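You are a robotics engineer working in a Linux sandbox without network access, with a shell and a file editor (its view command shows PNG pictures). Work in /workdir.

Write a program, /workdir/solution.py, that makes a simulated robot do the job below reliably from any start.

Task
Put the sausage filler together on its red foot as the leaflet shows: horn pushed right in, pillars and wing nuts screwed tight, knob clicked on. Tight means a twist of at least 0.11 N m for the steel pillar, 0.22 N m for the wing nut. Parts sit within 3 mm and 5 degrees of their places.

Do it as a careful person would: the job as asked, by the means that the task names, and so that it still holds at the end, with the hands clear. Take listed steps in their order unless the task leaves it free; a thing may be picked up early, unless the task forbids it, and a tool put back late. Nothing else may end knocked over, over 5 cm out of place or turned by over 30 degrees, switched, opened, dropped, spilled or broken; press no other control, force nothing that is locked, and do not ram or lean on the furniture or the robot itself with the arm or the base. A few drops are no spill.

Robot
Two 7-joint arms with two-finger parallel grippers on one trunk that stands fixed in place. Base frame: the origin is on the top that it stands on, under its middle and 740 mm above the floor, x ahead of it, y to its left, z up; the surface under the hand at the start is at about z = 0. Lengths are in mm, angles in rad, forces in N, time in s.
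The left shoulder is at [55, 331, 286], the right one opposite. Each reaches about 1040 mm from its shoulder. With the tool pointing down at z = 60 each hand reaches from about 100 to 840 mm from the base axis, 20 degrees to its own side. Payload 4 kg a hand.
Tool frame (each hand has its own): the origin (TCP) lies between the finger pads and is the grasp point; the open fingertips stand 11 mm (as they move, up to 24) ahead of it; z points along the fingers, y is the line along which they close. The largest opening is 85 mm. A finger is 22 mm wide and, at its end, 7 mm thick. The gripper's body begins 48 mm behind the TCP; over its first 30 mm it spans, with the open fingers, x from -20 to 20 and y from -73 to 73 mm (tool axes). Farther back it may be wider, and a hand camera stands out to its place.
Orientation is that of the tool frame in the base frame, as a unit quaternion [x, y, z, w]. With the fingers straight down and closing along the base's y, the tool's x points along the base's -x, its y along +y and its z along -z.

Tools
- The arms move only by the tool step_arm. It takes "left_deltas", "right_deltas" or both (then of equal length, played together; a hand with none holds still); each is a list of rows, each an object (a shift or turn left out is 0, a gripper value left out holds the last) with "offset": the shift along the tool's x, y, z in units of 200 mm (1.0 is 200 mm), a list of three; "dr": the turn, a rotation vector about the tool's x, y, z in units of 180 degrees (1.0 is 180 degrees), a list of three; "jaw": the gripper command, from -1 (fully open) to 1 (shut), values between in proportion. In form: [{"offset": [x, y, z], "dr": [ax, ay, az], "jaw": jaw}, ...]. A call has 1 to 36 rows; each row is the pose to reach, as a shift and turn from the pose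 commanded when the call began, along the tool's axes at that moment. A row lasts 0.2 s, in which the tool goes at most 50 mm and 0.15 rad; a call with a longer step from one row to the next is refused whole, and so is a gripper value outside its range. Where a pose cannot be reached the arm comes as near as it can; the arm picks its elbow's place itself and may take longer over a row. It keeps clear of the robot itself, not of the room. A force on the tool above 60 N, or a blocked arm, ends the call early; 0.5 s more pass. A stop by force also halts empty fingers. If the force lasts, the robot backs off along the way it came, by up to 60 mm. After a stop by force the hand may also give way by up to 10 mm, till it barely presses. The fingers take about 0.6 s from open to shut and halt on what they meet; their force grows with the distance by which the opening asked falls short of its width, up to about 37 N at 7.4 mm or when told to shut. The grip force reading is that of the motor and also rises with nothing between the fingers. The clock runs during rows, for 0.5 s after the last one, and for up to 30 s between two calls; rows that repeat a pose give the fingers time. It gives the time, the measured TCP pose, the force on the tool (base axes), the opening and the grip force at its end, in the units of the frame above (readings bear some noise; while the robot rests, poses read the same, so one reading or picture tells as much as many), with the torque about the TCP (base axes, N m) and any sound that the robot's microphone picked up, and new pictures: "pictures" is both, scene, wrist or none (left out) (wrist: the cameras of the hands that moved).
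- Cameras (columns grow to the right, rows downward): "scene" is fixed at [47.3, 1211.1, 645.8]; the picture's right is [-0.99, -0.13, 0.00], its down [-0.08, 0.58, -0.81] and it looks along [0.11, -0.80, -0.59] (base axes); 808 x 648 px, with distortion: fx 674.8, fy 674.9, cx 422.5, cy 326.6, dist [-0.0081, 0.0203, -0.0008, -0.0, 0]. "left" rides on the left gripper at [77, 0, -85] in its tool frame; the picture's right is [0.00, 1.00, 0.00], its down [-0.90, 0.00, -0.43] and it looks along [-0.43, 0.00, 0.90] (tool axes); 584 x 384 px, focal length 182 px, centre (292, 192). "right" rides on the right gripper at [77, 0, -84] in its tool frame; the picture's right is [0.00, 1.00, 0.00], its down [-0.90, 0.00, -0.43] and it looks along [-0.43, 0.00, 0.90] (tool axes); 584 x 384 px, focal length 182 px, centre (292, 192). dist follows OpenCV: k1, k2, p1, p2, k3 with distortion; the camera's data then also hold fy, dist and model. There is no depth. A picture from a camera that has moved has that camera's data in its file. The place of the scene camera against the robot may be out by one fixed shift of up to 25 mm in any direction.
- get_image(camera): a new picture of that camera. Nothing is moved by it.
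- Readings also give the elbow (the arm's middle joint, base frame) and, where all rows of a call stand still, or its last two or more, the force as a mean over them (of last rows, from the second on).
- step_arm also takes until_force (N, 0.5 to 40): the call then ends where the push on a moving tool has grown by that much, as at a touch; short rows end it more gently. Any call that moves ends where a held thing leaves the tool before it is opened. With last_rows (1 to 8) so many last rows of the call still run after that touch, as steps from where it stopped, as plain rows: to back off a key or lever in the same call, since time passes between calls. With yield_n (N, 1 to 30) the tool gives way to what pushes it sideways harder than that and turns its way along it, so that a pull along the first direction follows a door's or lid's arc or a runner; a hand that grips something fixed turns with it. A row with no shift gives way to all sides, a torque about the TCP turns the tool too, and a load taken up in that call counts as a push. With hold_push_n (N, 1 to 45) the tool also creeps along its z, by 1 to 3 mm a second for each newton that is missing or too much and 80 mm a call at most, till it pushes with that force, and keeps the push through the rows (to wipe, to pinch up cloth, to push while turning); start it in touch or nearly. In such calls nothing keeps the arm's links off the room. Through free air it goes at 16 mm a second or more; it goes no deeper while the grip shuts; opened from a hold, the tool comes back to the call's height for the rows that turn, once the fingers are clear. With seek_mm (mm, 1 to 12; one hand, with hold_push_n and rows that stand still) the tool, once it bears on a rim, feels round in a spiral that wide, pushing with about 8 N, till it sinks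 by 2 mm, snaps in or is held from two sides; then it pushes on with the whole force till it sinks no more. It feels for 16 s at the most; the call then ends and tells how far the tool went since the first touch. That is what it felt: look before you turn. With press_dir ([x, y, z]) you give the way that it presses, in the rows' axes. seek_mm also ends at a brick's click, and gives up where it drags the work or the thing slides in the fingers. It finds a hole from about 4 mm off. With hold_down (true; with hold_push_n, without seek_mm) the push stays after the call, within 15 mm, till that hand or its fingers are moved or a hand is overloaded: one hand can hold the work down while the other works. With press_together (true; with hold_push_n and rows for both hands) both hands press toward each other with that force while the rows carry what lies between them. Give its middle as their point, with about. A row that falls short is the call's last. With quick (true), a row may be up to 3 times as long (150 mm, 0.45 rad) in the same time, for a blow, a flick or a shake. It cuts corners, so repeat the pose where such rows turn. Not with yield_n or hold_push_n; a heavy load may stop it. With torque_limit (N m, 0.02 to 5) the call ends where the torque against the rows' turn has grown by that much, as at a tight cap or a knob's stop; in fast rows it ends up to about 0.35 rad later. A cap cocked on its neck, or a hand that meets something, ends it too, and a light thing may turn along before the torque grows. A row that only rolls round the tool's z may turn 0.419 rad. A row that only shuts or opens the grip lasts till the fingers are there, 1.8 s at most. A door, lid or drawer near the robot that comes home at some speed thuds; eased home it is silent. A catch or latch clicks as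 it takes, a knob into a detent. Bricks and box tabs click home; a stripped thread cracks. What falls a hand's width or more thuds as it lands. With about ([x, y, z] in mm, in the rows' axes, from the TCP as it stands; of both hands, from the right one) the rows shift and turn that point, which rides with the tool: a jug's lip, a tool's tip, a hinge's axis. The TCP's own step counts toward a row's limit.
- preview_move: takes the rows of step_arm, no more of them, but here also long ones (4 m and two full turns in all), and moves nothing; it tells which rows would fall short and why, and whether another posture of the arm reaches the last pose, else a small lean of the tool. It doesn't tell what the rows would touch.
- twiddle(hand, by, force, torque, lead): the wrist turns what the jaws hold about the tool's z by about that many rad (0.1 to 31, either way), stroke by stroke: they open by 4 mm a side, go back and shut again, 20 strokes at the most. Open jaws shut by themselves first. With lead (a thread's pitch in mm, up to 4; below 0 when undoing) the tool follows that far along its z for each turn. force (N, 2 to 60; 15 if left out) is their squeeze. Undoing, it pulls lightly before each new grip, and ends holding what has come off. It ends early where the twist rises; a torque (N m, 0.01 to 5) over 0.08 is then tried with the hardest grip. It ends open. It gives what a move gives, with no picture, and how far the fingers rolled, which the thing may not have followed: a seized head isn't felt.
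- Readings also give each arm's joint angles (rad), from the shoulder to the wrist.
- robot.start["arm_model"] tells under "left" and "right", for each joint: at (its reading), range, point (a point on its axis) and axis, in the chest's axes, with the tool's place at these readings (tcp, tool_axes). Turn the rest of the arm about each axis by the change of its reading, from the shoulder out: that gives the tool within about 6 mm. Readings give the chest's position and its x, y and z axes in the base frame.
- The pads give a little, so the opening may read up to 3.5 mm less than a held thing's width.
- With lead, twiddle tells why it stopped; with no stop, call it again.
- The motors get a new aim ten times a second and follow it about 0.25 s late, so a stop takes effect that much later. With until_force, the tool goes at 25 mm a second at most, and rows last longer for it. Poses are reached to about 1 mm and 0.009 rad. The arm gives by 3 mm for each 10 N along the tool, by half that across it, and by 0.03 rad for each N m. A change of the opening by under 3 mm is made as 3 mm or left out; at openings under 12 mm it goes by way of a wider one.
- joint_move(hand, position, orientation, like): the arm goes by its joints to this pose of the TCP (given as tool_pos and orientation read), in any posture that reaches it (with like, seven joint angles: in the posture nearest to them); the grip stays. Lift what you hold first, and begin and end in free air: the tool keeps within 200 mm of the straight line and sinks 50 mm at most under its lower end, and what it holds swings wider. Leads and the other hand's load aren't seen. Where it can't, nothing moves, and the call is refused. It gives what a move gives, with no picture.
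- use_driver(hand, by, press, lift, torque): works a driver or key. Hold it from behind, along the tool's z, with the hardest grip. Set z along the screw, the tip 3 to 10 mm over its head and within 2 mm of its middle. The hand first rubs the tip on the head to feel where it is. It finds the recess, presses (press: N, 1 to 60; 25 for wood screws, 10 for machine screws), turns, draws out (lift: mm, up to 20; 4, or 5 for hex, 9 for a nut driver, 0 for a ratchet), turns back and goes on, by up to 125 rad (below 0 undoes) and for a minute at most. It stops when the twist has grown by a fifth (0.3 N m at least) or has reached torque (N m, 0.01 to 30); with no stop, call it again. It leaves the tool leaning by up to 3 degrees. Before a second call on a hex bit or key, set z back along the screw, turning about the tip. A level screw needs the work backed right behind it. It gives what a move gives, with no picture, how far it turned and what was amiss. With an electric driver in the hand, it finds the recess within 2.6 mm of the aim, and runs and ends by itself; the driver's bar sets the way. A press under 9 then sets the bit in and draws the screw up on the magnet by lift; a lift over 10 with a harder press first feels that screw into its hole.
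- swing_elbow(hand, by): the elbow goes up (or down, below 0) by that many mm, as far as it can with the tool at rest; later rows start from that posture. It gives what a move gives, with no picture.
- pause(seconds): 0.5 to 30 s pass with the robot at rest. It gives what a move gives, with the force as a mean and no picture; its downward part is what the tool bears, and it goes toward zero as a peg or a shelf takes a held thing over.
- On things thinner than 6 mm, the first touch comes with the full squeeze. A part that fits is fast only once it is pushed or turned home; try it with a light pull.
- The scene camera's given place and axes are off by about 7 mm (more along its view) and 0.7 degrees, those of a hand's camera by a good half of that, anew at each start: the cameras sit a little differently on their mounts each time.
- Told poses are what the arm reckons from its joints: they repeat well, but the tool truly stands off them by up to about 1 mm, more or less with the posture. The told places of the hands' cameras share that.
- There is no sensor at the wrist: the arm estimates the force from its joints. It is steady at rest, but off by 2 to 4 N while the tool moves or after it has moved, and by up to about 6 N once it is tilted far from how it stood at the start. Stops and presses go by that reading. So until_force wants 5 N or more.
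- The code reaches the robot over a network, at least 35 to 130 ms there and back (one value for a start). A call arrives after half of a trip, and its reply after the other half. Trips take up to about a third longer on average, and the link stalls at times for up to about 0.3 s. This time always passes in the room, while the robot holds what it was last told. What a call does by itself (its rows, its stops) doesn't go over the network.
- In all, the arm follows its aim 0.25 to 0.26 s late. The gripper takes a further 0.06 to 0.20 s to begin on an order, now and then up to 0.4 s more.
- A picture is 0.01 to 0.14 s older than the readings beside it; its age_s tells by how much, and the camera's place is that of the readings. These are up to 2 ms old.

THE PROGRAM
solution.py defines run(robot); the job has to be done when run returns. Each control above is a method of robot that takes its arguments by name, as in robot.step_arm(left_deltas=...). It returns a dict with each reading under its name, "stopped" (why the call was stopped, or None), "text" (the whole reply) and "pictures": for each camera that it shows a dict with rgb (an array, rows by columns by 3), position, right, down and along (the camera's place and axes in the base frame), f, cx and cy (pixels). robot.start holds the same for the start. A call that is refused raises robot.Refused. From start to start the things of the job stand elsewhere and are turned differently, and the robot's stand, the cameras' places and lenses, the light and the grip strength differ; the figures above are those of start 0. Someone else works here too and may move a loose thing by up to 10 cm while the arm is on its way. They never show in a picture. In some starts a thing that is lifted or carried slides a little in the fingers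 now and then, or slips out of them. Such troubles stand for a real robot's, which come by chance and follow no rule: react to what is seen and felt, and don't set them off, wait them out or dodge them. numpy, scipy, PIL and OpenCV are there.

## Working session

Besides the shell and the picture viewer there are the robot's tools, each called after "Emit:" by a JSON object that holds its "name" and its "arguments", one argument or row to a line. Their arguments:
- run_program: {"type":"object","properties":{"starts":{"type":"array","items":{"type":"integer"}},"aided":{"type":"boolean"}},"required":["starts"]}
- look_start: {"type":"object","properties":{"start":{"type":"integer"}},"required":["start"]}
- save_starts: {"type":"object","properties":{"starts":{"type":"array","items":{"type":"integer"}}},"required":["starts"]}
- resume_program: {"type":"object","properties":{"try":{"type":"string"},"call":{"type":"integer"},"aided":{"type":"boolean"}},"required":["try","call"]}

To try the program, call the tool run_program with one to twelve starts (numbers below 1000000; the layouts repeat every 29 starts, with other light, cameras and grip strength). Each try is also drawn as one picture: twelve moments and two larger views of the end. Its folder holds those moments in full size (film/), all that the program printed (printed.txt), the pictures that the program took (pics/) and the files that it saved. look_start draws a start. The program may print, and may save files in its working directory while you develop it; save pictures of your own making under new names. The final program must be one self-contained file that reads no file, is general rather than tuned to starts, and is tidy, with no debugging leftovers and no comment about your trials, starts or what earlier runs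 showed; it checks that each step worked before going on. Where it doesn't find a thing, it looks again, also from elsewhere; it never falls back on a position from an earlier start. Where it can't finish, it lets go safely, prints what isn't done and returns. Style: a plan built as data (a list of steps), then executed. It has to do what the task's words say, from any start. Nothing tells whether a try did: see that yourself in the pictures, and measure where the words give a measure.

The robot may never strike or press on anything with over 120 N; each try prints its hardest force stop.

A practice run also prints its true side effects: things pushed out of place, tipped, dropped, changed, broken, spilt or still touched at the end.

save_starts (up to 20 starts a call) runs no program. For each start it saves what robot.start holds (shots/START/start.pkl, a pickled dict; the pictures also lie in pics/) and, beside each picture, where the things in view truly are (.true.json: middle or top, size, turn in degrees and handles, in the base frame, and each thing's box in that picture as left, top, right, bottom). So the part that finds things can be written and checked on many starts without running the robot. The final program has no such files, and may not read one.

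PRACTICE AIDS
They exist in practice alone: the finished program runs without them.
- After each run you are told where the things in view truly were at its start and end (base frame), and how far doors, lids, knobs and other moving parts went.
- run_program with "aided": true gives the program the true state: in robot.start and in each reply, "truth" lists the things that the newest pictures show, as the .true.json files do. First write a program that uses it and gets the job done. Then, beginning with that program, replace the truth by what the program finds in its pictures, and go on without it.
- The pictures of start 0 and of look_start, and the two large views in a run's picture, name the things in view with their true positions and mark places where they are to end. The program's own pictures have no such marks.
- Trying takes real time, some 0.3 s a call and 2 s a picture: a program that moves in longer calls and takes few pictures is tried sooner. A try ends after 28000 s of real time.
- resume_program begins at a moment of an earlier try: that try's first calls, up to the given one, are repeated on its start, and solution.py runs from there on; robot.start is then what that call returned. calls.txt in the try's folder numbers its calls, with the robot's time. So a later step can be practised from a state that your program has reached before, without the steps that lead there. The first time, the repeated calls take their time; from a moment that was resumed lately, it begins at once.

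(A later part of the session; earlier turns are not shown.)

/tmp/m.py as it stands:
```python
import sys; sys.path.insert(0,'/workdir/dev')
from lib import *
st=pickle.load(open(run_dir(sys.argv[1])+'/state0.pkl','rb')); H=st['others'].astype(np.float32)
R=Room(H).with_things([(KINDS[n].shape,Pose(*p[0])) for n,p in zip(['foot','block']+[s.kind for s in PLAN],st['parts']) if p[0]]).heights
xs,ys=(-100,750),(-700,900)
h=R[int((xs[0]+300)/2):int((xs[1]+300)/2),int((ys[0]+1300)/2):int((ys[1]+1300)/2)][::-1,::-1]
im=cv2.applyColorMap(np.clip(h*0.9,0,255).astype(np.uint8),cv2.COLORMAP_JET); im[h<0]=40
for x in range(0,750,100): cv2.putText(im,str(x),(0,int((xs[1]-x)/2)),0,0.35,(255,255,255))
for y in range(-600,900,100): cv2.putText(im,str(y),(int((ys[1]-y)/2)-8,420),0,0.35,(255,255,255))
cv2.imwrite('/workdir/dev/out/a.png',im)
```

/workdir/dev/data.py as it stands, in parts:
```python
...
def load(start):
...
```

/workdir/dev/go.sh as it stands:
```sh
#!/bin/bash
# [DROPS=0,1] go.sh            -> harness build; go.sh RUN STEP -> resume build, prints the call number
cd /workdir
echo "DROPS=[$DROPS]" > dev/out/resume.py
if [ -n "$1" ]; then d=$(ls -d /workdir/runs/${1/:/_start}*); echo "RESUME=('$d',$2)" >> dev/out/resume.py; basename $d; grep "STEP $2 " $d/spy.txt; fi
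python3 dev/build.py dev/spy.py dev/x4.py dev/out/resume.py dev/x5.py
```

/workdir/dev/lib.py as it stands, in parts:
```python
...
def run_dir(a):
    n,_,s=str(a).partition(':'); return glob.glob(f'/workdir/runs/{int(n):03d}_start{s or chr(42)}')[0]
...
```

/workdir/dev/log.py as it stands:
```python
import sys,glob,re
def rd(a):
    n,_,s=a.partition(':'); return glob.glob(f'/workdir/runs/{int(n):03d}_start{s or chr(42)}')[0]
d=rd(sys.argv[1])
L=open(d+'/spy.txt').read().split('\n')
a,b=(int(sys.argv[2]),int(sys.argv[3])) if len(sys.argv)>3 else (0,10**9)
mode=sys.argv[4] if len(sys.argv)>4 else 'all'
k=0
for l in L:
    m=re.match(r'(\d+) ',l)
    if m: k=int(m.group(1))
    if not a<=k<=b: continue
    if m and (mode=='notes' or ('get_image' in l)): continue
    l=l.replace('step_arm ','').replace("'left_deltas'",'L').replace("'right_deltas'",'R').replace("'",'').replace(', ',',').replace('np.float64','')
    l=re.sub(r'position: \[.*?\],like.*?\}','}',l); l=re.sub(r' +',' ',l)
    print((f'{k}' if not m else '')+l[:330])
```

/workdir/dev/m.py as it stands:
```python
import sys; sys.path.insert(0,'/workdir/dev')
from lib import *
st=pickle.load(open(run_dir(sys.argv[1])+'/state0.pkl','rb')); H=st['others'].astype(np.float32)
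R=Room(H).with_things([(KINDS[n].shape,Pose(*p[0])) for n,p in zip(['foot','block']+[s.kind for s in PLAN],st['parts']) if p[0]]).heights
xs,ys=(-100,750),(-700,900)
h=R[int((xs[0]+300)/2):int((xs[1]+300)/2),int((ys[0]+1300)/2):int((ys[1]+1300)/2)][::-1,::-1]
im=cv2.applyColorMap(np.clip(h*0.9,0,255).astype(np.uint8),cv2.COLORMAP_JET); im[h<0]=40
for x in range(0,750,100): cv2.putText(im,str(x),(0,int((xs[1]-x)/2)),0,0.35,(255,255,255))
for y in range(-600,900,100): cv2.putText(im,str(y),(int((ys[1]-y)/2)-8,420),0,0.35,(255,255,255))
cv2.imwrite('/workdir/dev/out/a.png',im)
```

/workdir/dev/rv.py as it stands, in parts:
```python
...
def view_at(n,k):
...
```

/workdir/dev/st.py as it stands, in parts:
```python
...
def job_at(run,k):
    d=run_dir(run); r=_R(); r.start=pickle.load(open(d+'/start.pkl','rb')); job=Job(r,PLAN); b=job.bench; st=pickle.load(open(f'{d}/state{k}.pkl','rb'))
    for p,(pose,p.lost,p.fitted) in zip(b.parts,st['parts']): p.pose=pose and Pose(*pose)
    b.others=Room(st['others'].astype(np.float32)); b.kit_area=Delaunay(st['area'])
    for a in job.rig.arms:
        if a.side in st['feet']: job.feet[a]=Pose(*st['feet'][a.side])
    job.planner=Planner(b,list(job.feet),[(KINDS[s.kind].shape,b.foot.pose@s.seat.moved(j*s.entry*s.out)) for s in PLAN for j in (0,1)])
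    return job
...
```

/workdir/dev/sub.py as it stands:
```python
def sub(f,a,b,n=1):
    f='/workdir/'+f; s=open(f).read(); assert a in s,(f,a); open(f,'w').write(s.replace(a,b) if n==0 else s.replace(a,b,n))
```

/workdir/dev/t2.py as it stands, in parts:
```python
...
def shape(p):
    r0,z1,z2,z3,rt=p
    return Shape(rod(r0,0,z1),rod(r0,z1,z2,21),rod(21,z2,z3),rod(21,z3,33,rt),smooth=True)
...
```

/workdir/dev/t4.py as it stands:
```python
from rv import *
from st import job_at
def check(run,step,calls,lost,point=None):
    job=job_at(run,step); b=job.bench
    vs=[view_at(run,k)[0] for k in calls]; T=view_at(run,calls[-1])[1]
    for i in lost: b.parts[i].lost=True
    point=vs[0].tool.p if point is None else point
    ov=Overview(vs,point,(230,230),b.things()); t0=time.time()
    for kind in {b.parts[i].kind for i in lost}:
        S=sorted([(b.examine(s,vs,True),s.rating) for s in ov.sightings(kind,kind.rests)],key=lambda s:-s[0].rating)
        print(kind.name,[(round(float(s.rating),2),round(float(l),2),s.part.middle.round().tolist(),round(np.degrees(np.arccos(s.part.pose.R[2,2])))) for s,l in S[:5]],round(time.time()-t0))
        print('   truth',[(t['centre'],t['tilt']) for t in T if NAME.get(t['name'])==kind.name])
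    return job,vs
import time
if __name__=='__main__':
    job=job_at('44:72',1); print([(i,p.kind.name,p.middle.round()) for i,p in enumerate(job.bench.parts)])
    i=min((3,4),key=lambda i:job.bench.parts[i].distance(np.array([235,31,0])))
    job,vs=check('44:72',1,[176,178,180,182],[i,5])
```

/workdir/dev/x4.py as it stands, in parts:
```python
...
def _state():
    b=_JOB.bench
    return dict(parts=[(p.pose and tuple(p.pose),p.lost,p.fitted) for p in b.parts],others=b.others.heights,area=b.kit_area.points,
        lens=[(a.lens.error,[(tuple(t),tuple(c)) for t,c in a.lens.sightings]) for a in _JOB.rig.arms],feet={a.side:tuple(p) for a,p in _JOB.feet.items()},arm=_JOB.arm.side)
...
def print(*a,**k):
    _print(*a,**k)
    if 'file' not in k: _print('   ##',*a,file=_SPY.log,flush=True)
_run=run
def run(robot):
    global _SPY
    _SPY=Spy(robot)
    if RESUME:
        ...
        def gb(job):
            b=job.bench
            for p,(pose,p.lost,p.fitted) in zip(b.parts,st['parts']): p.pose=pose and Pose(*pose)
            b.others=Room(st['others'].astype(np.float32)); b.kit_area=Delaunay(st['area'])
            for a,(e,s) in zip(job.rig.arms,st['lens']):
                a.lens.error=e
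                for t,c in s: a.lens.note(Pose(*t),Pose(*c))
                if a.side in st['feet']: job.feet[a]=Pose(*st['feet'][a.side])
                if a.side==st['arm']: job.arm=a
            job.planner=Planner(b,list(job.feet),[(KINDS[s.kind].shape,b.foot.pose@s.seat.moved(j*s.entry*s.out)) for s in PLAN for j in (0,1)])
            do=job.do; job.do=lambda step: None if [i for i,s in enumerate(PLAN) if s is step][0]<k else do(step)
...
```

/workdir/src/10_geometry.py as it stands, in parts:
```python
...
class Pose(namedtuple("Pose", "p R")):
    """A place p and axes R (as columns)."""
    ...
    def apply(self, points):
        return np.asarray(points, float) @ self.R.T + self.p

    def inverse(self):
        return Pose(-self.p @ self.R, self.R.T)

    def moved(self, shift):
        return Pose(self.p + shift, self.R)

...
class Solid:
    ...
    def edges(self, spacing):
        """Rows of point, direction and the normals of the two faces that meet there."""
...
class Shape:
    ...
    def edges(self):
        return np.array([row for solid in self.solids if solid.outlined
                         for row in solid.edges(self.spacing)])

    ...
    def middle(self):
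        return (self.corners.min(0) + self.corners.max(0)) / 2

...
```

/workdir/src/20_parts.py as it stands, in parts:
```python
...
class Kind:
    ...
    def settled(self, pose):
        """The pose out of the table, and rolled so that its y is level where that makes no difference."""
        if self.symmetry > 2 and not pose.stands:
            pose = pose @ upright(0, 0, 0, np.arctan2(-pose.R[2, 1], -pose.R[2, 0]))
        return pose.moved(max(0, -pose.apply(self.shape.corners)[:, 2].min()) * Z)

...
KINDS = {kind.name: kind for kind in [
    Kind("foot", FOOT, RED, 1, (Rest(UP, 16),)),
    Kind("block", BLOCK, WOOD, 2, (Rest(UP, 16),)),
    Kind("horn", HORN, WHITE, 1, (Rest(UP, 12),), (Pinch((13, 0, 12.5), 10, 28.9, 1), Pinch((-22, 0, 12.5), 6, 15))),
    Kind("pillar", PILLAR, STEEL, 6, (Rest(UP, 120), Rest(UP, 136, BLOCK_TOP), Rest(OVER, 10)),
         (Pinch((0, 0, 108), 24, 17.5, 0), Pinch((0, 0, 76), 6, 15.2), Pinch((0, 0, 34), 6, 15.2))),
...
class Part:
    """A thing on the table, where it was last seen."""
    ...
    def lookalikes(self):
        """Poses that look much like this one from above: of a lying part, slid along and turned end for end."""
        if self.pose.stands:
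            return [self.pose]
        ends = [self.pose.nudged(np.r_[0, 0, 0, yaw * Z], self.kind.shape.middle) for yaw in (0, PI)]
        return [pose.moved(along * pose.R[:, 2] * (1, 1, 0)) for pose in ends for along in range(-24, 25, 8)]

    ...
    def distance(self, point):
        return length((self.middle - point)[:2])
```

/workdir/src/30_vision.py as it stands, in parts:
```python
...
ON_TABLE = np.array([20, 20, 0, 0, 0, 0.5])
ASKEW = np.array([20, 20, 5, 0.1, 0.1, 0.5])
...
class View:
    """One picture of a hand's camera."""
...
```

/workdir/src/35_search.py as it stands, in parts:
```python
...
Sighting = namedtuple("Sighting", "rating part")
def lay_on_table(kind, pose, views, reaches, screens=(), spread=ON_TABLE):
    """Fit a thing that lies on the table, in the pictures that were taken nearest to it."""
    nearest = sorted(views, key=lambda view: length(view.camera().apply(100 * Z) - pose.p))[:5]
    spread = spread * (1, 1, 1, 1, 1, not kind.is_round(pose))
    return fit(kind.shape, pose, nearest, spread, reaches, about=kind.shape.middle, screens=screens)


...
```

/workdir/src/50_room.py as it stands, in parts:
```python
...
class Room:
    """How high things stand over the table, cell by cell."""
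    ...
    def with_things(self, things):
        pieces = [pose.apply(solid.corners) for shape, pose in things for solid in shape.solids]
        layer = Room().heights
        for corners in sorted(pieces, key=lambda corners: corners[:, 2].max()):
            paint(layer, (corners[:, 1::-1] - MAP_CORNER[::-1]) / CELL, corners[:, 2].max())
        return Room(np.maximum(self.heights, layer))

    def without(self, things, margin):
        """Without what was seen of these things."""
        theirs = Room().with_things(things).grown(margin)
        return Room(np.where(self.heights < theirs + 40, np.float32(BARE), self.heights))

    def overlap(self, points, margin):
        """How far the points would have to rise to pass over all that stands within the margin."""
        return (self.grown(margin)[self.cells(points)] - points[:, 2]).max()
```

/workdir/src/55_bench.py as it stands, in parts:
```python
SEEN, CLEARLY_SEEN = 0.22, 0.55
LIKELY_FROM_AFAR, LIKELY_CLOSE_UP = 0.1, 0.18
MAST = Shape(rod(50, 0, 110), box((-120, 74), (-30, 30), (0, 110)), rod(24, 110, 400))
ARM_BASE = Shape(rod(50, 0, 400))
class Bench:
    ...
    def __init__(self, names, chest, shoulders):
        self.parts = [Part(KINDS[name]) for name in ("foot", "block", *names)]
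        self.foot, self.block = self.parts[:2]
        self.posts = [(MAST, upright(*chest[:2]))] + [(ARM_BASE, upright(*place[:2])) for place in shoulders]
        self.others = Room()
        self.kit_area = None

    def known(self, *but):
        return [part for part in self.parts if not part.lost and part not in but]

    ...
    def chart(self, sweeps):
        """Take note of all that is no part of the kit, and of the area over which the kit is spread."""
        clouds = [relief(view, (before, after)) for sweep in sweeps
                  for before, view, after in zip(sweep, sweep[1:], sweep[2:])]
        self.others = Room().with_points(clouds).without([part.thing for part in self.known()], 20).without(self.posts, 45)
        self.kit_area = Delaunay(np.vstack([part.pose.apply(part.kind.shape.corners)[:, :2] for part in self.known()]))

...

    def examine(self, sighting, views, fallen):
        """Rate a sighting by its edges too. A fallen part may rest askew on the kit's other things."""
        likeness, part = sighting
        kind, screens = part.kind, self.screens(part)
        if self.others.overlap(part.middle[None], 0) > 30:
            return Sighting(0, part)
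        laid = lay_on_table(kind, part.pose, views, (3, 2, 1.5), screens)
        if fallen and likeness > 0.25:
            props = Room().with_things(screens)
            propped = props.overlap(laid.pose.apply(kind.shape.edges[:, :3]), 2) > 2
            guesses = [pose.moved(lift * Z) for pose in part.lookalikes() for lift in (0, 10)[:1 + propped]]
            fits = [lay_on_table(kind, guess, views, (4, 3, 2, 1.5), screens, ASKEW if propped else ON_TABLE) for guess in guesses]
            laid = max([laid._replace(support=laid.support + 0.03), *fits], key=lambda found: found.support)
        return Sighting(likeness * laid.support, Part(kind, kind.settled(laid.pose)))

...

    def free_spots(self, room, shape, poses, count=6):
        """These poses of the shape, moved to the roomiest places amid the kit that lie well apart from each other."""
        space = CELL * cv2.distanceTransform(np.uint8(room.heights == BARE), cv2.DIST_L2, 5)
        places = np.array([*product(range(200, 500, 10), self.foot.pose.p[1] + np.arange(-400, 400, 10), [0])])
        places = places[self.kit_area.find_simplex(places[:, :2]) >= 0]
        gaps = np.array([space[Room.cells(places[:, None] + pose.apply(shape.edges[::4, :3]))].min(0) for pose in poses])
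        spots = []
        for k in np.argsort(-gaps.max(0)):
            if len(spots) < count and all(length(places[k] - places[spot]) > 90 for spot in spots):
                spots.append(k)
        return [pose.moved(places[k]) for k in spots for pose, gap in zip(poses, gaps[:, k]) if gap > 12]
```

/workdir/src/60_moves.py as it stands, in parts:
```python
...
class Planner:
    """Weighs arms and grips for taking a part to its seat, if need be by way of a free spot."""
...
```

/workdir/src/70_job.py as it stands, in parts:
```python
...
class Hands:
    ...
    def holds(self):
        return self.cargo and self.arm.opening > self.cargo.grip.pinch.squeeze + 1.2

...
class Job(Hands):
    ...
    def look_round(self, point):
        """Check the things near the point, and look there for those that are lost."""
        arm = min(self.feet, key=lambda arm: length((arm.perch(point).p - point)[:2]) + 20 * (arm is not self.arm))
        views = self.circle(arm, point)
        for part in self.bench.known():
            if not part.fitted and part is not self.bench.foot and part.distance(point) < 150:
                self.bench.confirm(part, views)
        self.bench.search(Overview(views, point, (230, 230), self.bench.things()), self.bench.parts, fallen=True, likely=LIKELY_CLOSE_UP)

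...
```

Emit:
{"name": "run_program", "arguments": {
  "starts": [88,61,62],
  "aided": true
}}

```text
start 88: the simulator could not run this start; take another

start 61: the simulator could not run this start; take another

start 62: the program ran to its end; ended at 563 s after 143 calls; force stops 0; side effects: none; picture: runs/045_start62/film.png
truly, at the start (base frame, mm): orange seal ring middle [197.0, 292.0, 4.0], turned 155.0 degrees; steel barrel middle [50.0, 183.0, 45.0], turned -124.0 degrees; white piston middle [222.0, 431.0, 66.0], turned -15.0 degrees; red crossbar middle [90.0, 507.0, 7.0], turned 73.0 degrees; rubber buffer middle [339.0, 181.0, 7.0], turned 149.0 degrees; white filling horn middle [235.0, 624.0, 13.0], turned -94.0 degrees; steel pillar middle [332.0, 532.0, 88.0], turned -90.0 degrees; steel pillar middle [392.0, 531.0, 88.0], turned -90.0 degrees; wing nut middle [288.0, 681.0, 11.0], turned -130.0 degrees; wing nut middle [406.0, 701.0, 11.0], turned -167.0 degrees; wooden push knob middle [398.0, 163.0, 17.0], turned -85.0 degrees; green resistor block middle [364.0, 4.0, 11.0], turned -87.0 degrees; blue link middle [302.0, 3.0, 8.0], turned -87.0 degrees; blue link middle [357.0, -80.0, 8.0], turned -94.0 degrees; blue link middle [240.0, 5.0, 8.0], turned -94.0 degrees; white back panel middle [332.0, 825.0, 112.0], turned 90.0 degrees
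truly, at the end (base frame, mm): orange seal ring middle [197.0, 292.0, 4.0], turned 155.0 degrees; steel barrel middle [50.0, 183.0, 45.0], turned -124.0 degrees; white piston middle [222.0, 431.0, 66.0], turned -15.0 degrees; rubber buffer middle [339.0, 181.0, 7.0], turned 149.0 degrees; white filling horn middle [235.0, 624.0, 13.0], turned -94.0 degrees; steel pillar middle [332.0, 532.0, 88.0], turned -90.0 degrees; steel pillar middle [392.0, 531.0, 88.0], turned -90.0 degrees; wing nut middle [288.0, 681.0, 11.0], turned -130.0 degrees; wing nut middle [406.0, 701.0, 11.0], turned -167.0 degrees; wooden push knob middle [398.0, 163.0, 17.0], turned -85.0 degrees; white back panel middle [332.0, 825.0, 112.0], turned 90.0 degrees; clear front panel middle [372.0, 825.0, 112.0], turned 90.0 degrees; notched end panel middle [412.0, 825.0, 112.0], turned 90.0 degrees; notched end panel middle [452.0, 825.0, 112.0], turned 90.0 degrees; panel rack middle [390.0, 825.0, 21.0], turned 90.0 degrees; pillar block middle [362.0, 532.0, 13.0], turned 0.0 degrees
horn: there is no room to move the horn
horn: there is no room to move the horn
horn: there is no room to move the horn
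horn: there is no room to move the horn
horn: there is no room to move the horn
horn: there is no room to move the horn
horn: there is no room to move the horn
horn: there is no room to move the horn
Stopped, as the horn could not be fitted. Not done: horn, pillar, pillar, ring, barrel, piston, crossbar, nut, nut, buffer, knob.
```

```bash
cd /workdir; free -m; ps aux --sort=-rss | head -5 | cut -c1-160; cat dev/out/t3.txt | tr '\n' ' '; ls runs | tail -4; python3 dev/log.py 45:62 0 100 notes | cut -c1-200 | head -50; python3 dev/m.py 45:62
```

```text
               total        used        free      shared  buff/cache   available
Mem:            3984         263        3802          13          84        3720
Swap:              0           0           0
USER       PID %CPU %MEM    VSZ   RSS TTY      STAT START   TIME COMMAND
root         1  0.3  0.3  66504 14164 ?        S<Ll 04:59   1:59 /process_api --firecracker-init --addr 0.0.0.0:2024 --max-ws-buffer-size 32768 --block-local-co
agent    10125  0.0  0.1   7112  4236 ?        R    14:26   0:00 ps aux --sort=-rss
agent    10127  0.0  0.0   7696  3388 ?        S    14:26   0:00 cut -c1-160
29 30 31 32 33 34 64 36 37 38 39 40 41 42 43 44 45 46 47 48 49 50 51 52 53 54 55 56 044_start72
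045_start61
045_start62
045_start88
70 # sightings foot [(0.28,0.57,303,368,38),(0.24,0.52,319,368,38),(0.07,0.39,295,316,38),(0.06,0.3,321,276,38)]
70 # search foot (array([303.,368., 38.]),no truth)
70 # > circle 
79 # fit foot n=11 sup=0.73 moved [-0.57 1.77 0. ] no truth
79 # sightings horn [(0.48,0.79,235,624,13),(0.2,0.65,263,623,13),(0.16,0.5,361,-59,13),(0.15,0.57,304,24,13)]
79 # sightings buffer [(0.53,0.87,337,182,7),(0.16,0.44,450,775,7),(0.11,0.38,389,530,7),(0.1,0.38,290,533,7)]
79 # sightings block [(0.49,0.69,362,531,8),(0.17,0.42,558,779,8),(0.12,0.44,569,287,8),(0.1,0.47,49,333,8)]
79 # sightings ring [(0.43,0.54,197,292,4),(0.04,0.19,409,172,4),(0.03,0.18,43,245,4),(0.03,0.18,-23,802,4)]
79 # sightings piston [(0.19,0.61,310,372,66),(0.14,0.55,303,1,66),(0.13,0.62,53,187,66),(0.13,0.56,295,-79,66)]
79 # sightings barrel [(0.32,0.48,50,184,45),(0.05,0.25,559,793,45),(0.04,0.26,560,802,45),(0.04,0.26,358,-78,45)]
79 # sightings knob [(0.4,0.68,398,164,16),(0.12,0.49,254,619,16),(0.1,0.39,402,541,16),(0.05,0.4,127,36,16)]
79 # sightings crossbar [(0.56,0.81,90,507,7),(0.21,0.47,341,360,7),(0.2,0.45,342,379,7),(0.16,0.4,280,361,7)]
79 # sightings nut [(0.52,0.78,288,680,10),(0.37,0.71,406,701,10),(0.1,0.43,352,747,10),(0.1,0.41,360,782,10)]
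79 # sightings pillar [(0.3,0.76,333,532,72),(0.14,0.46,296,-73,72),(0.1,0.47,254,-24,88),(0.1,0.46,349,-77,72)]
79 # search block (array([362.,531., 8.]),err [ 0.48 -0.78 -5. ] yaw -0.6/0.0 tilt 0.0/0 z0 [0.0,25.0])
79 # search horn (array([235.,624., 13.]),err [ 0.17 -0.11 -0.36] yaw -4.5/-94.0 tilt 0.0/90 z0 [0.0,25.0])
79 # search pillar (array([333.,532., 72.]),err [ 0.64 -0.15 -15.8 ] yaw 16.0/-90.0 tilt 0.0/0 z0 [16.0,161.0])
79 # search pillar (array([296.,-73., 72.]),err [ -35.9 -604.7 -15.8] yaw 8.4/-90.0 tilt 0.0/0 z0 [16.0,161.0])
79 # search ring (array([197.,292., 4.]),err [-0.49 0.16 0. ] yaw -0.0/155.0 tilt 0.0/0 z0 [0.0,8.0])
79 # search barrel (array([ 50.,184., 45.]),err [0.22 0.97 0. ] yaw -0.0/-124.0 tilt 0.0/0 z0 [0.0,90.0])
79 # search piston (array([303., 1., 66.]),err [ 80.92 -430.23 0. ] yaw -0.0/-15.0 tilt 0.0/0 z0 [0.0,132.0])
79 # search crossbar (array([ 90.,507., 7.]),no truth)
79 # search nut (array([288.,680., 10.]),err [-0.22 -0.69 -0.75] yaw 49.1/-130.0 tilt 0.0/0 z0 [0.0,21.0])
79 # search nut (array([406.,701., 10.]),err [ 0.08 -0.36 -0.75] yaw 13.9/-167.0 tilt 0.0/0 z0 [0.0,21.0])
79 # search buffer (array([337.,182., 7.]),err [-1.53 0.66 0. ] yaw -0.0/149.0 tilt 0.0/0 z0 [0.0,14.0])
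79 # search knob (array([398.,164., 16.]),err [ 0.22 0.71 -0.5 ] yaw -0.0/-85.0 tilt 0.0/0 z0 [0.0,33.0])
79 # =========== STEP 0 horn at spy call 79
79 ## horn: there is no room to move the horn
79 # > recover 
80 # > look_round 
80 # > circle 
88 # truth {name: white filling horn,centre: [235.0,624.0,13.0],size: [29.0,25.0,102.0],yaw: -94.0,tilt: 90,foot_top_z: [0.0,25.0]}
88 ## horn: there is no room to move the horn
88 # > recover 
89 # > look_round 
89 # > circle 
97 # truth {name: white filling horn,centre: [235.0,624.0,13.0],size: [29.0,25.0,102.0],yaw: -94.0,tilt: 90,foot_top_z: [0.0,25.0]}
97 ## horn: there is no room to move the horn
97 # > recover 
98 # > look_round 
98 # > circle 
```

View /workdir/dev/out/a.png

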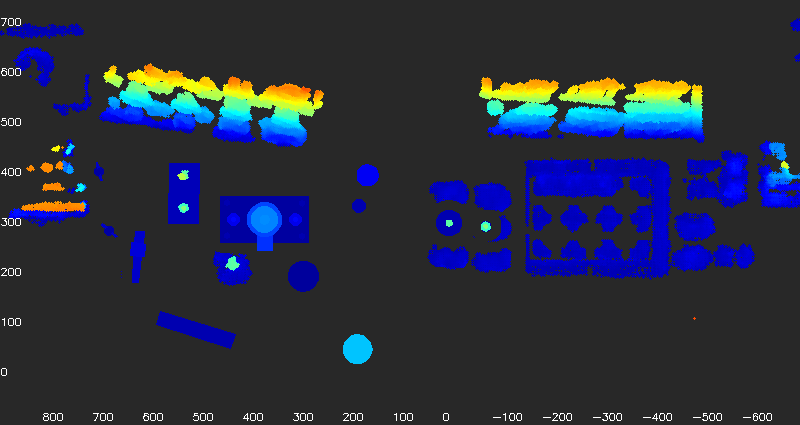

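```bash
cd /workdir/dev && cat > p.py <<'EOF'
from sub import sub
sub('src/55_bench.py','''        if self.others.overlap(part.middle[None], 0) > 30:''','''        if self.others.overlap(part.middle[None], 0) > part.middle[2] + 25:''')
EOF
python3 p.py
python3 - <<'EOF'
import pickle,numpy as np
R=pickle.load(open('out/t3_0.pkl','rb'))
kinds=sorted({k for s,k in R})
for k in kinds:
    G=np.array([R[s,kk][0][0] if R[s,kk][0] else (0,0) for s,kk in R if kk==k]); B=np.array([b for s,kk in R if kk==k for b in R[s,kk][1]])
    print(k,'miss',(G[:,0]==0).sum()); G=G[G[:,0]>0]
    for name,f in (('l*s',lambda a:a[:,0]*a[:,1]),('l*s2',lambda a:a[:,0]*a[:,1]**2),('sup',lambda a:a[:,1])):
        up=B[:,4]>.8
        print('   ',name,'true low',np.sort(f(G))[:4].round(2),'false up',np.sort(f(B[up]))[::-1][:4].round(2),'false lying',np.sort(f(B[~up]))[::-1][:4].round(2))
EOF
```

```text
barrel miss 0
    l*s true low [0.27 0.31 0.33 0.34] false up [0.14 0.12 0.11 0.08] false lying [0.29 0.21 0.21 0.2 ]
    l*s2 true low [0.18 0.19 0.2  0.2 ] false up [0.04 0.03 0.02 0.02] false lying [0.14 0.08 0.08 0.07]
    sup true low [0.55 0.55 0.62 0.63] false up [0.28 0.27 0.26 0.23] false lying [0.48 0.36 0.36 0.36]
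buffer miss 0
    l*s true low [0.2  0.38 0.41 0.46] false up [0.3  0.3  0.25 0.22] false lying [0.46 0.45 0.45 0.44]
    l*s2 true low [0.09 0.2  0.21 0.25] false up [0.14 0.13 0.11 0.09] false lying [0.32 0.32 0.32 0.31]
    sup true low [0.45 0.47 0.54 0.54] false up [0.45 0.45 0.44 0.41] false lying [0.75 0.73 0.73 0.72]
crossbar miss 0
    l*s true low [0.5  0.51 0.52 0.53] false up [0.1  0.1  0.09 0.09] false lying []
    l*s2 true low [0.31 0.31 0.32 0.35] false up [0.03 0.03 0.02 0.02] false lying []
    sup true low [0.6  0.6  0.64 0.65] false up [0.28 0.26 0.24 0.21] false lying []
horn miss 0
    l*s true low [0.26 0.32 0.36 0.38] false up [0.25 0.21 0.21 0.2 ] false lying []
    l*s2 true low [0.08 0.13 0.15 0.17] false up [0.11 0.08 0.08 0.07] false lying []
    sup true low [0.32 0.41 0.42 0.45] false up [0.42 0.39 0.37 0.37] false lying []
knob miss 0
    l*s true low [0.37 0.38 0.39 0.4 ] false up [0.15 0.14 0.14 0.13] false lying [0.18 0.17 0.16 0.16]
    l*s2 true low [0.25 0.25 0.25 0.25] false up [0.05 0.05 0.04 0.04] false lying [0.08 0.07 0.06 0.06]
    sup true low [0.61 0.63 0.65 0.66] false up [0.33 0.33 0.3  0.3 ] false lying [0.43 0.42 0.38 0.37]
nut miss 0
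    l*s true low [0.33 0.34 0.37 0.37] false up [0.25 0.25 0.23 0.2 ] false lying [0.27 0.24 0.24 0.21]
    l*s2 true low [0.18 0.2  0.2  0.21] false up [0.11 0.11 0.09 0.08] false lying [0.13 0.1  0.1  0.09]
    sup true low [0.5  0.51 0.53 0.54] false up [0.45 0.43 0.42 0.41] false lying [0.49 0.48 0.45 0.44]
pillar miss 0
    l*s true low [0.28 0.29 0.3  0.32] false up [0.22 0.19 0.19 0.18] false lying [0.28 0.27 0.27 0.27]
    l*s2 true low [0.1  0.11 0.12 0.14] false up [0.07 0.06 0.06 0.06] false lying [0.13 0.13 0.12 0.12]
    sup true low [0.36 0.38 0.4  0.42] false up [0.33 0.33 0.32 0.32] false lying [0.49 0.46 0.46 0.46]
piston miss 0
    l*s true low [0.39 0.39 0.4  0.4 ] false up [0.19 0.19 0.19 0.19] false lying [0.16 0.16 0.16 0.16]
    l*s2 true low [0.18 0.2  0.2  0.21] false up [0.08 0.07 0.07 0.06] false lying [0.06 0.06 0.05 0.05]
    sup true low [0.47 0.49 0.49 0.5 ] false up [0.42 0.36 0.35 0.35] false lying [0.36 0.35 0.32 0.32]
ring miss 0
    l*s true low [0.17 0.24 0.25 0.26] false up [0.06 0.06 0.06 0.06] false lying []
    l*s2 true low [0.08 0.15 0.17 0.17] false up [0.02 0.02 0.02 0.01] false lying []
    sup true low [0.48 0.6  0.62 0.62] false up [0.28 0.28 0.28 0.26] false lying []
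```

```bash
cd /workdir/dev && cat > p.py <<'EOF'
from sub import sub
sub('src/55_bench.py','''SEEN, CLEARLY_SEEN = 0.22, 0.55
LIKELY_FROM_AFAR, LIKELY_CLOSE_UP = 0.1, 0.18
''','''# ------------------------------------------------------------------ the bench

SEEN, CLEARLY_SEEN = 0.22, 0.55
LIKELY = 0.1
''')
sub('src/55_bench.py','''        self.kit_area = None
''','''        self.kit_area, self.survey, self.first_places = None, [], []
''')
sub('src/55_bench.py','''        self.kit_area = Delaunay(''','''        self.survey, self.first_places = sum(sweeps, []), [Part(part.kind, part.pose) for part in self.known()]
        self.kit_area = Delaunay(''')
s=open('/workdir/src/55_bench.py').read()
a=s.index('    def examine(');b=s.index('    def free_spots(')
s=s[:a]+'''    def examine(self, sighting, views, strayed):
        """Rate a sighting by its edges too.

        A part that has strayed may rest askew on other things, and edges that were there from the first are not its own.
        """
        likeness, part = sighting
        kind, screens = part.kind, self.screens(part)
        if self.others.overlap(part.middle[None], 0) > part.middle[2] + 25:
            return Sighting(0, part)
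        laid, old = lay_on_table(kind, part.pose, views, (3, 2, 1.5), screens), 0
        if strayed and not any(first.kind is kind and first.distance(part.middle) < 25 for first in self.first_places):
            old = lay_on_table(kind, laid.pose, self.survey, (2, 1.5)).support
        if strayed and likeness * (CLEARLY_SEEN - old) > LIKELY:
            propped = Room().with_things(screens).overlap(laid.pose.apply(kind.shape.edges[:, :3]), 2) > 2
            fits = [lay_on_table(kind, pose.moved(lift * Z), views, (4, 3, 2, 1.5), screens, ASKEW if propped else ON_TABLE)
                    for pose in part.lookalikes() for lift in (0, 10)[:1 + propped]]
            laid = max([laid._replace(support=laid.support + 0.03), *fits], key=lambda found: found.support)
        return Sighting(likeness * (laid.support - old), Part(kind, kind.settled(laid.pose)))

    def search(self, overview, parts, strayed=False):
        """Give each lost part the best sighting of its kind that no other thing accounts for."""
        kinds = {part.kind: None for part in parts if part.lost}
        sightings = [self.examine(sighting, overview.views, strayed) for kind in kinds for sighting in
                     overview.sightings(kind, [rest for rest in kind.rests if strayed or not rest.tilt.any()])]
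        for rating, found in sorted(sightings, key=lambda sighting: -sighting.rating):
            seeker = next((part for part in parts if part.lost and part.kind is found.kind), None)
            if seeker and rating > LIKELY and not any(
                    other.holds(found.middle) or found.holds(other.middle) for other in self.known()):
                seeker.pose, seeker.lost = found.pose, False
                if self.others.overlap(found.middle[None], 0) > 0:
                    self.others = self.others.without([found.thing], 20)

'''+s[b:]
open('/workdir/src/55_bench.py','w').write(s)
sub('src/70_job.py','fallen=True, likely=LIKELY_CLOSE_UP','strayed=True')
sub('src/70_job.py','fallen=True','strayed=True')
sub('dev/x4.py',"others=b.others.heights,","others=b.others.heights,first=[(p.kind.name,tuple(p.pose)) for p in b.first_places],")
sub('dev/x4.py',"            job.planner=Planner(","""            b.first_places=[Part(KINDS[n],Pose(*p)) for n,p in st['first']]
            for f in _survey_files(d):
                side,pic=list(_pk.load(open(f,'rb'))['pictures'].items())[0]; ln=job.rig.arms[side=='right'].lens
                cam=Pose(np.array(pic['position'],float),Rotation.from_matrix(np.c_[pic['right'],pic['down'],pic['along']]).as_matrix())
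                b.survey.append(View(pic,ln,cam.moved(-ln.offset)@ln.mount.inverse(),85))
            job.planner=Planner(""")
sub('dev/x4.py',"_run=run\n","""_run=run
def _survey_files(d):
    import glob; return sorted(glob.glob(d+'/r0*.pkl'))[:32]
""")
sub('dev/t4.py',"    for i in lost:","""    b.survey=[view_at(run,int(f[-8:-4]))[0] for f in sorted(glob.glob(run_dir(run)+'/r0*.pkl'))[:32]]
    b.first_places=[Part(p.kind,p.pose) for p in job_at(run,0).bench.parts]
    for i in lost:""")
EOF
python3 p.py && python3 t4.py | tail -4 && cd .. && dev/go.sh
```

```text
ring [(0.18, 0.34, [166.0, -108.0, 4.0], 0), (0.03, 0.21, [170.0, 38.0, 4.0], 0), (-0.0, 0.17, [168.0, -53.0, 4.0], 0), (-0.01, 0.17, [432.0, -256.0, 4.0], 0), (-0.01, 0.18, [434.0, -208.0, 4.0], 0)] 1
   truth [([165.0, -108.0, 4.0], 0)]
pillar [(0.36, 0.75, [124.0, -1.0, 10.0], 91), (0.34, 0.77, [124.0, -1.0, 10.0], 91), (0.21, 0.49, [175.0, 36.0, 88.0], 0), (0.05, 0.43, [367.0, 85.0, 72.0], 0), (0.04, 0.44, [364.0, 64.0, 88.0], 0)] 14
   truth [([174.0, 36.0, 88.0], 0), ([123.0, 0.0, 9.0], 90)]
```

Emit:
{"name": "run_program", "arguments": {
  "starts": [88,61,62],
  "aided": true
}}

```text
start 88: the program ran to its end; ended at 1635 s after 808 calls; force stops 0; side effects: none; picture: runs/046_start88/film.png
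truly, at the start (base frame, mm): orange seal ring middle [0.0, 122.0, 4.0], turned 0.0 degrees; steel barrel middle [121.0, 202.0, 45.0], turned -163.0 degrees; white piston middle [192.0, -74.0, 66.0], turned 173.0 degrees; red crossbar middle [201.0, 394.0, 7.0], turned 62.0 degrees; rubber buffer middle [159.0, 129.0, 7.0], turned 118.0 degrees; white filling horn middle [411.0, 208.0, 13.0], turned -164.0 degrees; steel pillar middle [277.0, 185.0, 88.0], turned -125.0 degrees; steel pillar middle [326.0, 150.0, 88.0], turned -125.0 degrees; wing nut middle [333.0, 392.0, 11.0], turned -125.0 degrees; wing nut middle [514.0, 204.0, 11.0], turned 133.0 degrees; wooden push knob middle [124.0, -209.0, 17.0], turned 108.0 degrees; white back panel middle [535.0, 349.0, 112.0], turned 45.0 degrees; clear front panel middle [563.0, 321.0, 112.0], turned 45.0 degrees; sausage filler leaflet middle [395.0, -181.0, 133.0], turned -137.0 degrees; notched end panel middle [592.0, 292.0, 112.0], turned 45.0 degrees; pillar block middle [301.0, 168.0, 13.0], turned -35.0 degrees
truly, at the end (base frame, mm): orange seal ring middle [198.0, 42.0, 59.0], turned 67.0 degrees; steel barrel middle [198.0, 42.0, 108.0], turned -88.0 degrees; white piston middle [198.0, 41.0, 141.0], turned 50.0 degrees; red crossbar middle [198.0, 41.0, 161.0], turned 45.0 degrees; rubber buffer middle [198.0, 41.0, 175.0], turned 56.0 degrees; white filling horn middle [135.0, 106.0, 32.0], turned -135.0 degrees; steel pillar middle [242.0, 86.0, 102.0], turned 90.0 degrees; steel pillar middle [154.0, -1.0, 102.0], turned -30.0 degrees; wing nut middle [154.0, -1.0, 178.0], turned 7.0 degrees; wing nut middle [242.0, 86.0, 178.0], turned -175.0 degrees; wooden push knob middle [198.0, 41.0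, 210.0], turned 153.0 degrees
horn: done
pillar: done
pillar: done
ring: done
barrel: done
piston: done
crossbar: done
nut: done
nut: done
buffer: the buffer does not go in
buffer: done
knob: done

start 61: the program ran to its end; ended at 1511 s after 680 calls; force stops 0; side effects: none; picture: runs/046_start61/film.png
truly, at the start (base frame, mm): orange seal ring middle [216.0, 244.0, 4.0], turned 46.0 degrees; steel barrel middle [96.0, 225.0, 45.0], turned 84.0 degrees; white piston middle [187.0, 444.0, 66.0], turned 154.0 degrees; red crossbar middle [85.0, 546.0, 7.0], turned 113.0 degrees; rubber buffer middle [425.0, 395.0, 7.0], turned 69.0 degrees; white filling horn middle [324.0, 608.0, 13.0], turned -93.0 degrees; steel pillar middle [281.0, 524.0, 88.0], turned -77.0 degrees; steel pillar middle [339.0, 538.0, 88.0], turned -77.0 degrees; wing nut middle [200.0, 573.0, 11.0], turned 111.0 degrees; wing nut middle [287.0, 675.0, 11.0], turned -150.0 degrees; wooden push knob middle [266.0, 95.0, 17.0], turned -130.0 degrees; green resistor block middle [364.0, 4.0, 11.0], turned -87.0 degrees; blue link middle [302.0, 3.0, 8.0], turned -87.0 degrees; blue link middle [357.0, -80.0, 8.0], turned -94.0 degrees; blue link middle [295.0, -77.0, 8.0], turned -89.0 degrees; blue link middle [240.0, 5.0, 8.0], turned -94.0 degrees
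truly, at the end (base frame, mm): orange seal ring middle [310.0, 370.0, 59.0], turned 150.0 degrees; steel barrel middle [310.0, 370.0, 108.0], turned -125.0 degrees; white piston middle [311.0, 369.0, 141.0], turned 32.0 degrees; red crossbar middle [311.0, 369.0, 161.0], turned 91.0 degrees; rubber buffer middle [311.0, 369.0, 175.0], turned -96.0 degrees; white filling horn middle [221.0, 370.0, 32.0], turned -90.0 degrees; steel pillar middle [310.0, 432.0, 102.0], turned 59.0 degrees; steel pillar middle [310.0, 308.0, 102.0], turned 15.0 degrees; wing nut middle [310.0, 432.0, 178.0], turned -128.0 degrees; wing nut middle [310.0, 308.0, 178.0], turned 51.0 degrees; wooden push knob middle [311.0, 369.0, 210.0], turned -132.0 degrees; white back panel middle [332.0, 825.0, 112.0], turned 90.0 degrees; clear front panel middle [372.0, 825.0, 112.0], turned 90.0 degrees; notched end panel middle [412.0, 825.0, 112.0], turned 90.0 degrees; notched end panel middle [452.0, 825.0, 112.0], turned 90.0 degrees; pillar block middle [308.0, 534.0, 13.0], turned 17.0 degrees
horn: done
pillar: done
pillar: the part slipped out of the fingers
pillar: joint_move was refused: it found no way there; nothing moved
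pillar: joint_move was refused: it found no way there; nothing moved
pillar: done
ring: done
barrel: done
piston: done
crossbar: done
nut: done
nut: done
buffer: done
knob: done
Perhaps not done: the ring does not go down the spigot.

start 62: the program ran to its end; ended at 1185 s after 516 calls; force stops 0; side effects: none; picture: runs/046_start62/film.png
truly, at the start (base frame, mm): orange seal ring middle [197.0, 292.0, 4.0], turned 155.0 degrees; steel barrel middle [50.0, 183.0, 45.0], turned -124.0 degrees; white piston middle [222.0, 431.0, 66.0], turned -15.0 degrees; red crossbar middle [90.0, 507.0, 7.0], turned 73.0 degrees; rubber buffer middle [339.0, 181.0, 7.0], turned 149.0 degrees; white filling horn middle [235.0, 624.0, 13.0], turned -94.0 degrees; steel pillar middle [332.0, 532.0, 88.0], turned -90.0 degrees; steel pillar middle [392.0, 531.0, 88.0], turned -90.0 degrees; wing nut middle [288.0, 681.0, 11.0], turned -130.0 degrees; wing nut middle [406.0, 701.0, 11.0], turned -167.0 degrees; wooden push knob middle [398.0, 163.0, 17.0], turned -85.0 degrees; green resistor block middle [364.0, 4.0, 11.0], turned -87.0 degrees; blue link middle [302.0, 3.0, 8.0], turned -87.0 degrees; blue link middle [357.0, -80.0, 8.0], turned -94.0 degrees; blue link middle [240.0, 5.0, 8.0], turned -94.0 degrees; white back panel middle [332.0, 825.0, 112.0], turned 90.0 degrees
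truly, at the end (base frame, mm): orange seal ring middle [310.0, 369.0, 59.0], turned 111.0 degrees; steel barrel middle [310.0, 370.0, 108.0], turned 26.0 degrees; white piston middle [311.0, 371.0, 141.0], turned -151.0 degrees; red crossbar middle [311.0, 370.0, 161.0], turned 90.0 degrees; rubber buffer middle [339.0, 181.0, 7.0], turned 149.0 degrees; white filling horn middle [220.0, 370.0, 32.0], turned -90.0 degrees; steel pillar middle [310.0, 308.0, 102.0], turned -166.0 degrees; steel pillar middle [310.0, 432.0, 102.0], turned -166.0 degrees; wing nut middle [287.0, 681.0, 11.0], turned -130.0 degrees; wing nut middle [310.0, 308.0, 178.0], turned -137.0 degrees; wooden push knob middle [398.0, 163.0, 17.0], turned -85.0 degrees; white back panel middle [332.0, 825.0, 112.0], turned 90.0 degrees; clear front panel middle [372.0, 825.0, 112.0], turned 90.0 degrees; notched end panel middle [412.0, 825.0, 112.0], turned 90.0 degrees; notched end panel middle [452.0, 825.0, 112.0], turned 90.0 degrees; panel rack middle [390.0, 825.0, 21.0], turned 90.0 degrees
horn: done
pillar: done
pillar: done
ring: done
barrel: done
piston: done
crossbar: done
nut: done
nut: joint_move was refused: it found no way there; nothing moved
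nut: joint_move was refused: it found no way there; nothing moved
nut: joint_move was refused: it found no way there; nothing moved
nut: joint_move was refused: it found no way there; nothing moved
nut: joint_move was refused: it found no way there; nothing moved
nut: joint_move was refused: it found no way there; nothing moved
nut: joint_move was refused: it found no way there; nothing moved
nut: joint_move was refused: it found no way there; nothing moved
Stopped, as the nut could not be fitted. Not done: nut, buffer, knob.
Perhaps not done: the ring does not go down the spigot.
```

```bash
cd /workdir; grep -n -B7 REFUSED runs/046_start62/spy.txt | head -30 | cut -c1-330 | sed 's/orientation.*\]}/}/'; echo; grep -B7 REFUSED runs/046_start61/spy.txt | cut -c1-330| head -30; python3 dev/m.py 46:62
```

```text
764-491 1155.9 step_arm {'left_deltas': 9, 'until_force': 9} p=[283.9, 683.0, 33.6] F=[-0.8, 1.4, -0.6] T=[-0.63, 0.01, -0.2] w=50.0 g=0.1 q=-1.32,0.77,-0.07,1.84,-0.47,0.75,-0.80 
765-   # feel False short [ 0.34 -0.53  0.25] 
766-492 1156.8 step_arm {'left_deltas': 1} p=[282.9, 683.7, 29.8] F=[-0.4, 0.9, -0.3] T=[-0.44, -0.05, -0.27] w=50.0 g=0.0 q=-1.33,0.77,-0.07,1.85,-0.47,0.73,-0.78 
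767-493 1157.9 step_arm {'left_deltas': 1} p=[282.9, 683.7, 29.7] F=[-0.5, 0.9, -0.3] T=[-0.47, -0.05, -0.28] w=38.0 g=45.0 q=-1.33,0.77,-0.07,1.85,-0.47,0.73,-0.79 
768-   # > set_down 
769-   # > carry_over 
770-494 1160.3 step_arm {'left_deltas': 5} p=[282.9, 684.5, 250.6] F=[0.1, 0.2, -1.0] T=[-0.37, 0.01, -0.19] w=38.0 g=44.9 q=-1.28,0.41,-0.01,1.61,-0.37,1.30,-1.03 
771:495 joint_move REFUSED it found no way there; nothing moved
--
775-496 None get_image {'camera': 'left'}   taken
776-   # fit nut n=1 sup=0.58 moved [-0.01 -0.17 -0.09] err [ 0.36 -1.41  0.47] yaw -130.3/-130.0 tilt 0.4/0 z0 [221.0, 242.0]
777-   # fit nut n=1 sup=0.63 moved [ 1.92 -1.88 -1.83] err [ 2.29 -3.12 -1.27] yaw -129.9/-130.0 tilt 0.8/0 z0 [221.0, 242.0]
778-   # fit nut n=1 sup=0.37 moved [-0.73  0.71  2.87] err [-0.35 -0.53 -1.57] yaw -130.5/-130.0 tilt 19.2/0 z0 [221.0, 242.0]
779-   # fit nut n=1 sup=0.29 moved [ 0.89 -0.91 -0.87] err [  1.26  -2.15 -10.31] yaw -129.8/-130.0 tilt 16.5/0 z0 [221.0, 242.0]
780-   # > set_down 
781-   # > carry_over 
782:497 joint_move REFUSED it found no way there; nothing moved
--
786-498 None get_image {'camera': 'left'}   taken
787-   # fit nut n=1 sup=0.59 moved [ 0.05 -0.12 -0.05] err [ 0.49 -1.49  0.3 ] yaw -130.4/-130.0 tilt 0.4/0 z0 [221.0, 242.0]
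788-   # fit nut n=1 sup=0.61 moved [ 1.96 -1.8  -1.81] err [ 2.41 -3.18 -1.46] yaw -130.0/-130.0 tilt 0.6/0 z0 [221.0, 242.0]
789-   # fit nut n=1 sup=0.29 moved [-0.94  1.04  2.51] err [-0.49 -0.34 -2.14] yaw -129.9/-130.0 tilt 3.4/0 z0 [221.0, 242.0]
790-   # fit nut n=1 sup=0.27 moved [ 0.95 -0.85 -0.92] err [  1.39  -2.23 -10.56] yaw -130.1/-130.0 tilt 16.3/0 z0 [221.0, 242.0]
791-   # > set_down 
792-   # > carry_over 
793:499 joint_move REFUSED it found no way there; nothing moved
--
797-500 None get_image {'camera': 'left'}   taken
798-   # fit nut n=1 sup=0.59 moved [ 0.03 -0.09 -0.09] err [ 0.51 -1.58  0.2 ] yaw -130.4/-130.0 tilt 0.4/0 z0 [221.0, 242.0]
799-   # fit nut n=1 sup=0.62 moved [ 1.83 -1.63 -1.72] err [ 2.3  -3.11 -1.42] yaw -130.1/-130.0 tilt 0.6/0 z0 [221.0, 242.0]

178 476.3 step_arm {'left_deltas': 9, 'until_force': 9} p=[448.3, 459.8, 32.7] F=[0.0, 1.4, -2.2] T=[-0.21, -0.19, -0.16] w=27.5 g=0.1 q=0.10,0.78,0.08,1.94,0.71,0.72,-2.46 
   # feel False short [-0.08 -0.05  0.43] 
179 477.1 step_arm {'left_deltas': 1} p=[448.0, 459.9, 27.8] F=[-0.6, 1.5, -2.3] T=[-0.35, -0.15, -0.07] w=27.5 g=0.1 q=0.10,0.78,0.08,1.94,0.72,0.71,-2.47 
180 478.4 step_arm {'left_deltas': 1} p=[447.9, 459.9, 27.8] F=[-0.1, 0.9, -1.5] T=[-0.16, -0.1, -0.26] w=14.9 g=33.6 q=0.10,0.78,0.09,1.95,0.73,0.70,-2.48 
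   # > set_down 
   # > carry_over 
181 479.7 step_arm {'left_deltas': 3} p=[448.6, 459.7, 145.4] F=[0.3, 0.8, -3.6] T=[-0.05, -0.08, -0.17] w=14.9 g=33.6 q=0.05,0.54,0.01,1.87,0.61,0.98,-2.27 
182 joint_move REFUSED it found no way there; nothing moved
--
206 538.2 step_arm {'left_deltas': 9, 'until_force': 9} p=[409.7, 424.6, 32.3] F=[1.0, 3.0, -1.4] T=[-0.39, 0.08, 0.19] w=26.7 g=0.0 q=0.12,0.78,0.05,1.92,0.53,0.84,-2.62 
   # feel False short [-0.16 -0.34  0.03] 
207 539.0 step_arm {'left_deltas': 1} p=[410.0, 424.6, 29.0] F=[1.1, 2.3, -1.3] T=[-0.6, 0.09, -0.13] w=26.7 g=0.1 q=0.12,0.79,0.05,1.92,0.53,0.83,-2.62 
208 540.1 step_arm {'left_deltas': 1} p=[409.5, 424.7, 28.7] F=[1.4, 2.2, -1.8] T=[-0.51, 0.11, -0.05] w=14.9 g=34.0 q=0.12,0.78,0.06,1.93,0.53,0.81,-2.63 
   # > set_down 
   # > carry_over 
209 541.3 step_arm {'left_deltas': 3} p=[410.0, 424.7, 143.4] F=[0.4, 0.9, -5.4] T=[-0.15, 0.07, 0.17] w=14.9 g=33.9 q=0.09,0.55,0.01,1.86,0.47,1.10,-2.48 
210 joint_move REFUSED it found no way there; nothing moved
```

```bash
cd /workdir && for s in 61 62 88; do grep -h "STEP [3-4] \|STEP 9\|STEP 10" runs/046_start$s/spy.txt; done; tail -3 runs/046_start62/calls.txt | cut -c1-400; grep -n "joint_move" runs/046_start62/calls.txt | tail -12 | cut -c1-400
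```

```text
   # =========== STEP 3 ring at spy call 255
   # =========== STEP 4 barrel at spy call 323
   # =========== STEP 9 buffer at spy call 618
   # =========== STEP 10 knob at spy call 652
   # =========== STEP 3 ring at spy call 214
   # =========== STEP 4 barrel at spy call 283
   # =========== STEP 3 ring at spy call 210
   # =========== STEP 4 barrel at spy call 262
   # =========== STEP 9 buffer at spy call 574
   # =========== STEP 10 knob at spy call 777
505 1179.5 s step_arm
506 1180.7 s step_arm
507 1184.5 s joint_move
309:309 797.4 s joint_move
319:319 811.4 s joint_move
332:332 835.3 s joint_move
333:333 838.8 s joint_move
343:343 858.6 s joint_move
356:356 889.7 s joint_move
366:366 907.6 s joint_move
373:373 926.1 s joint_move
383:383 947.1 s joint_move
484:484 1140.6 s joint_move
485:485 1143.3 s joint_move
507:507 1184.5 s joint_move
```

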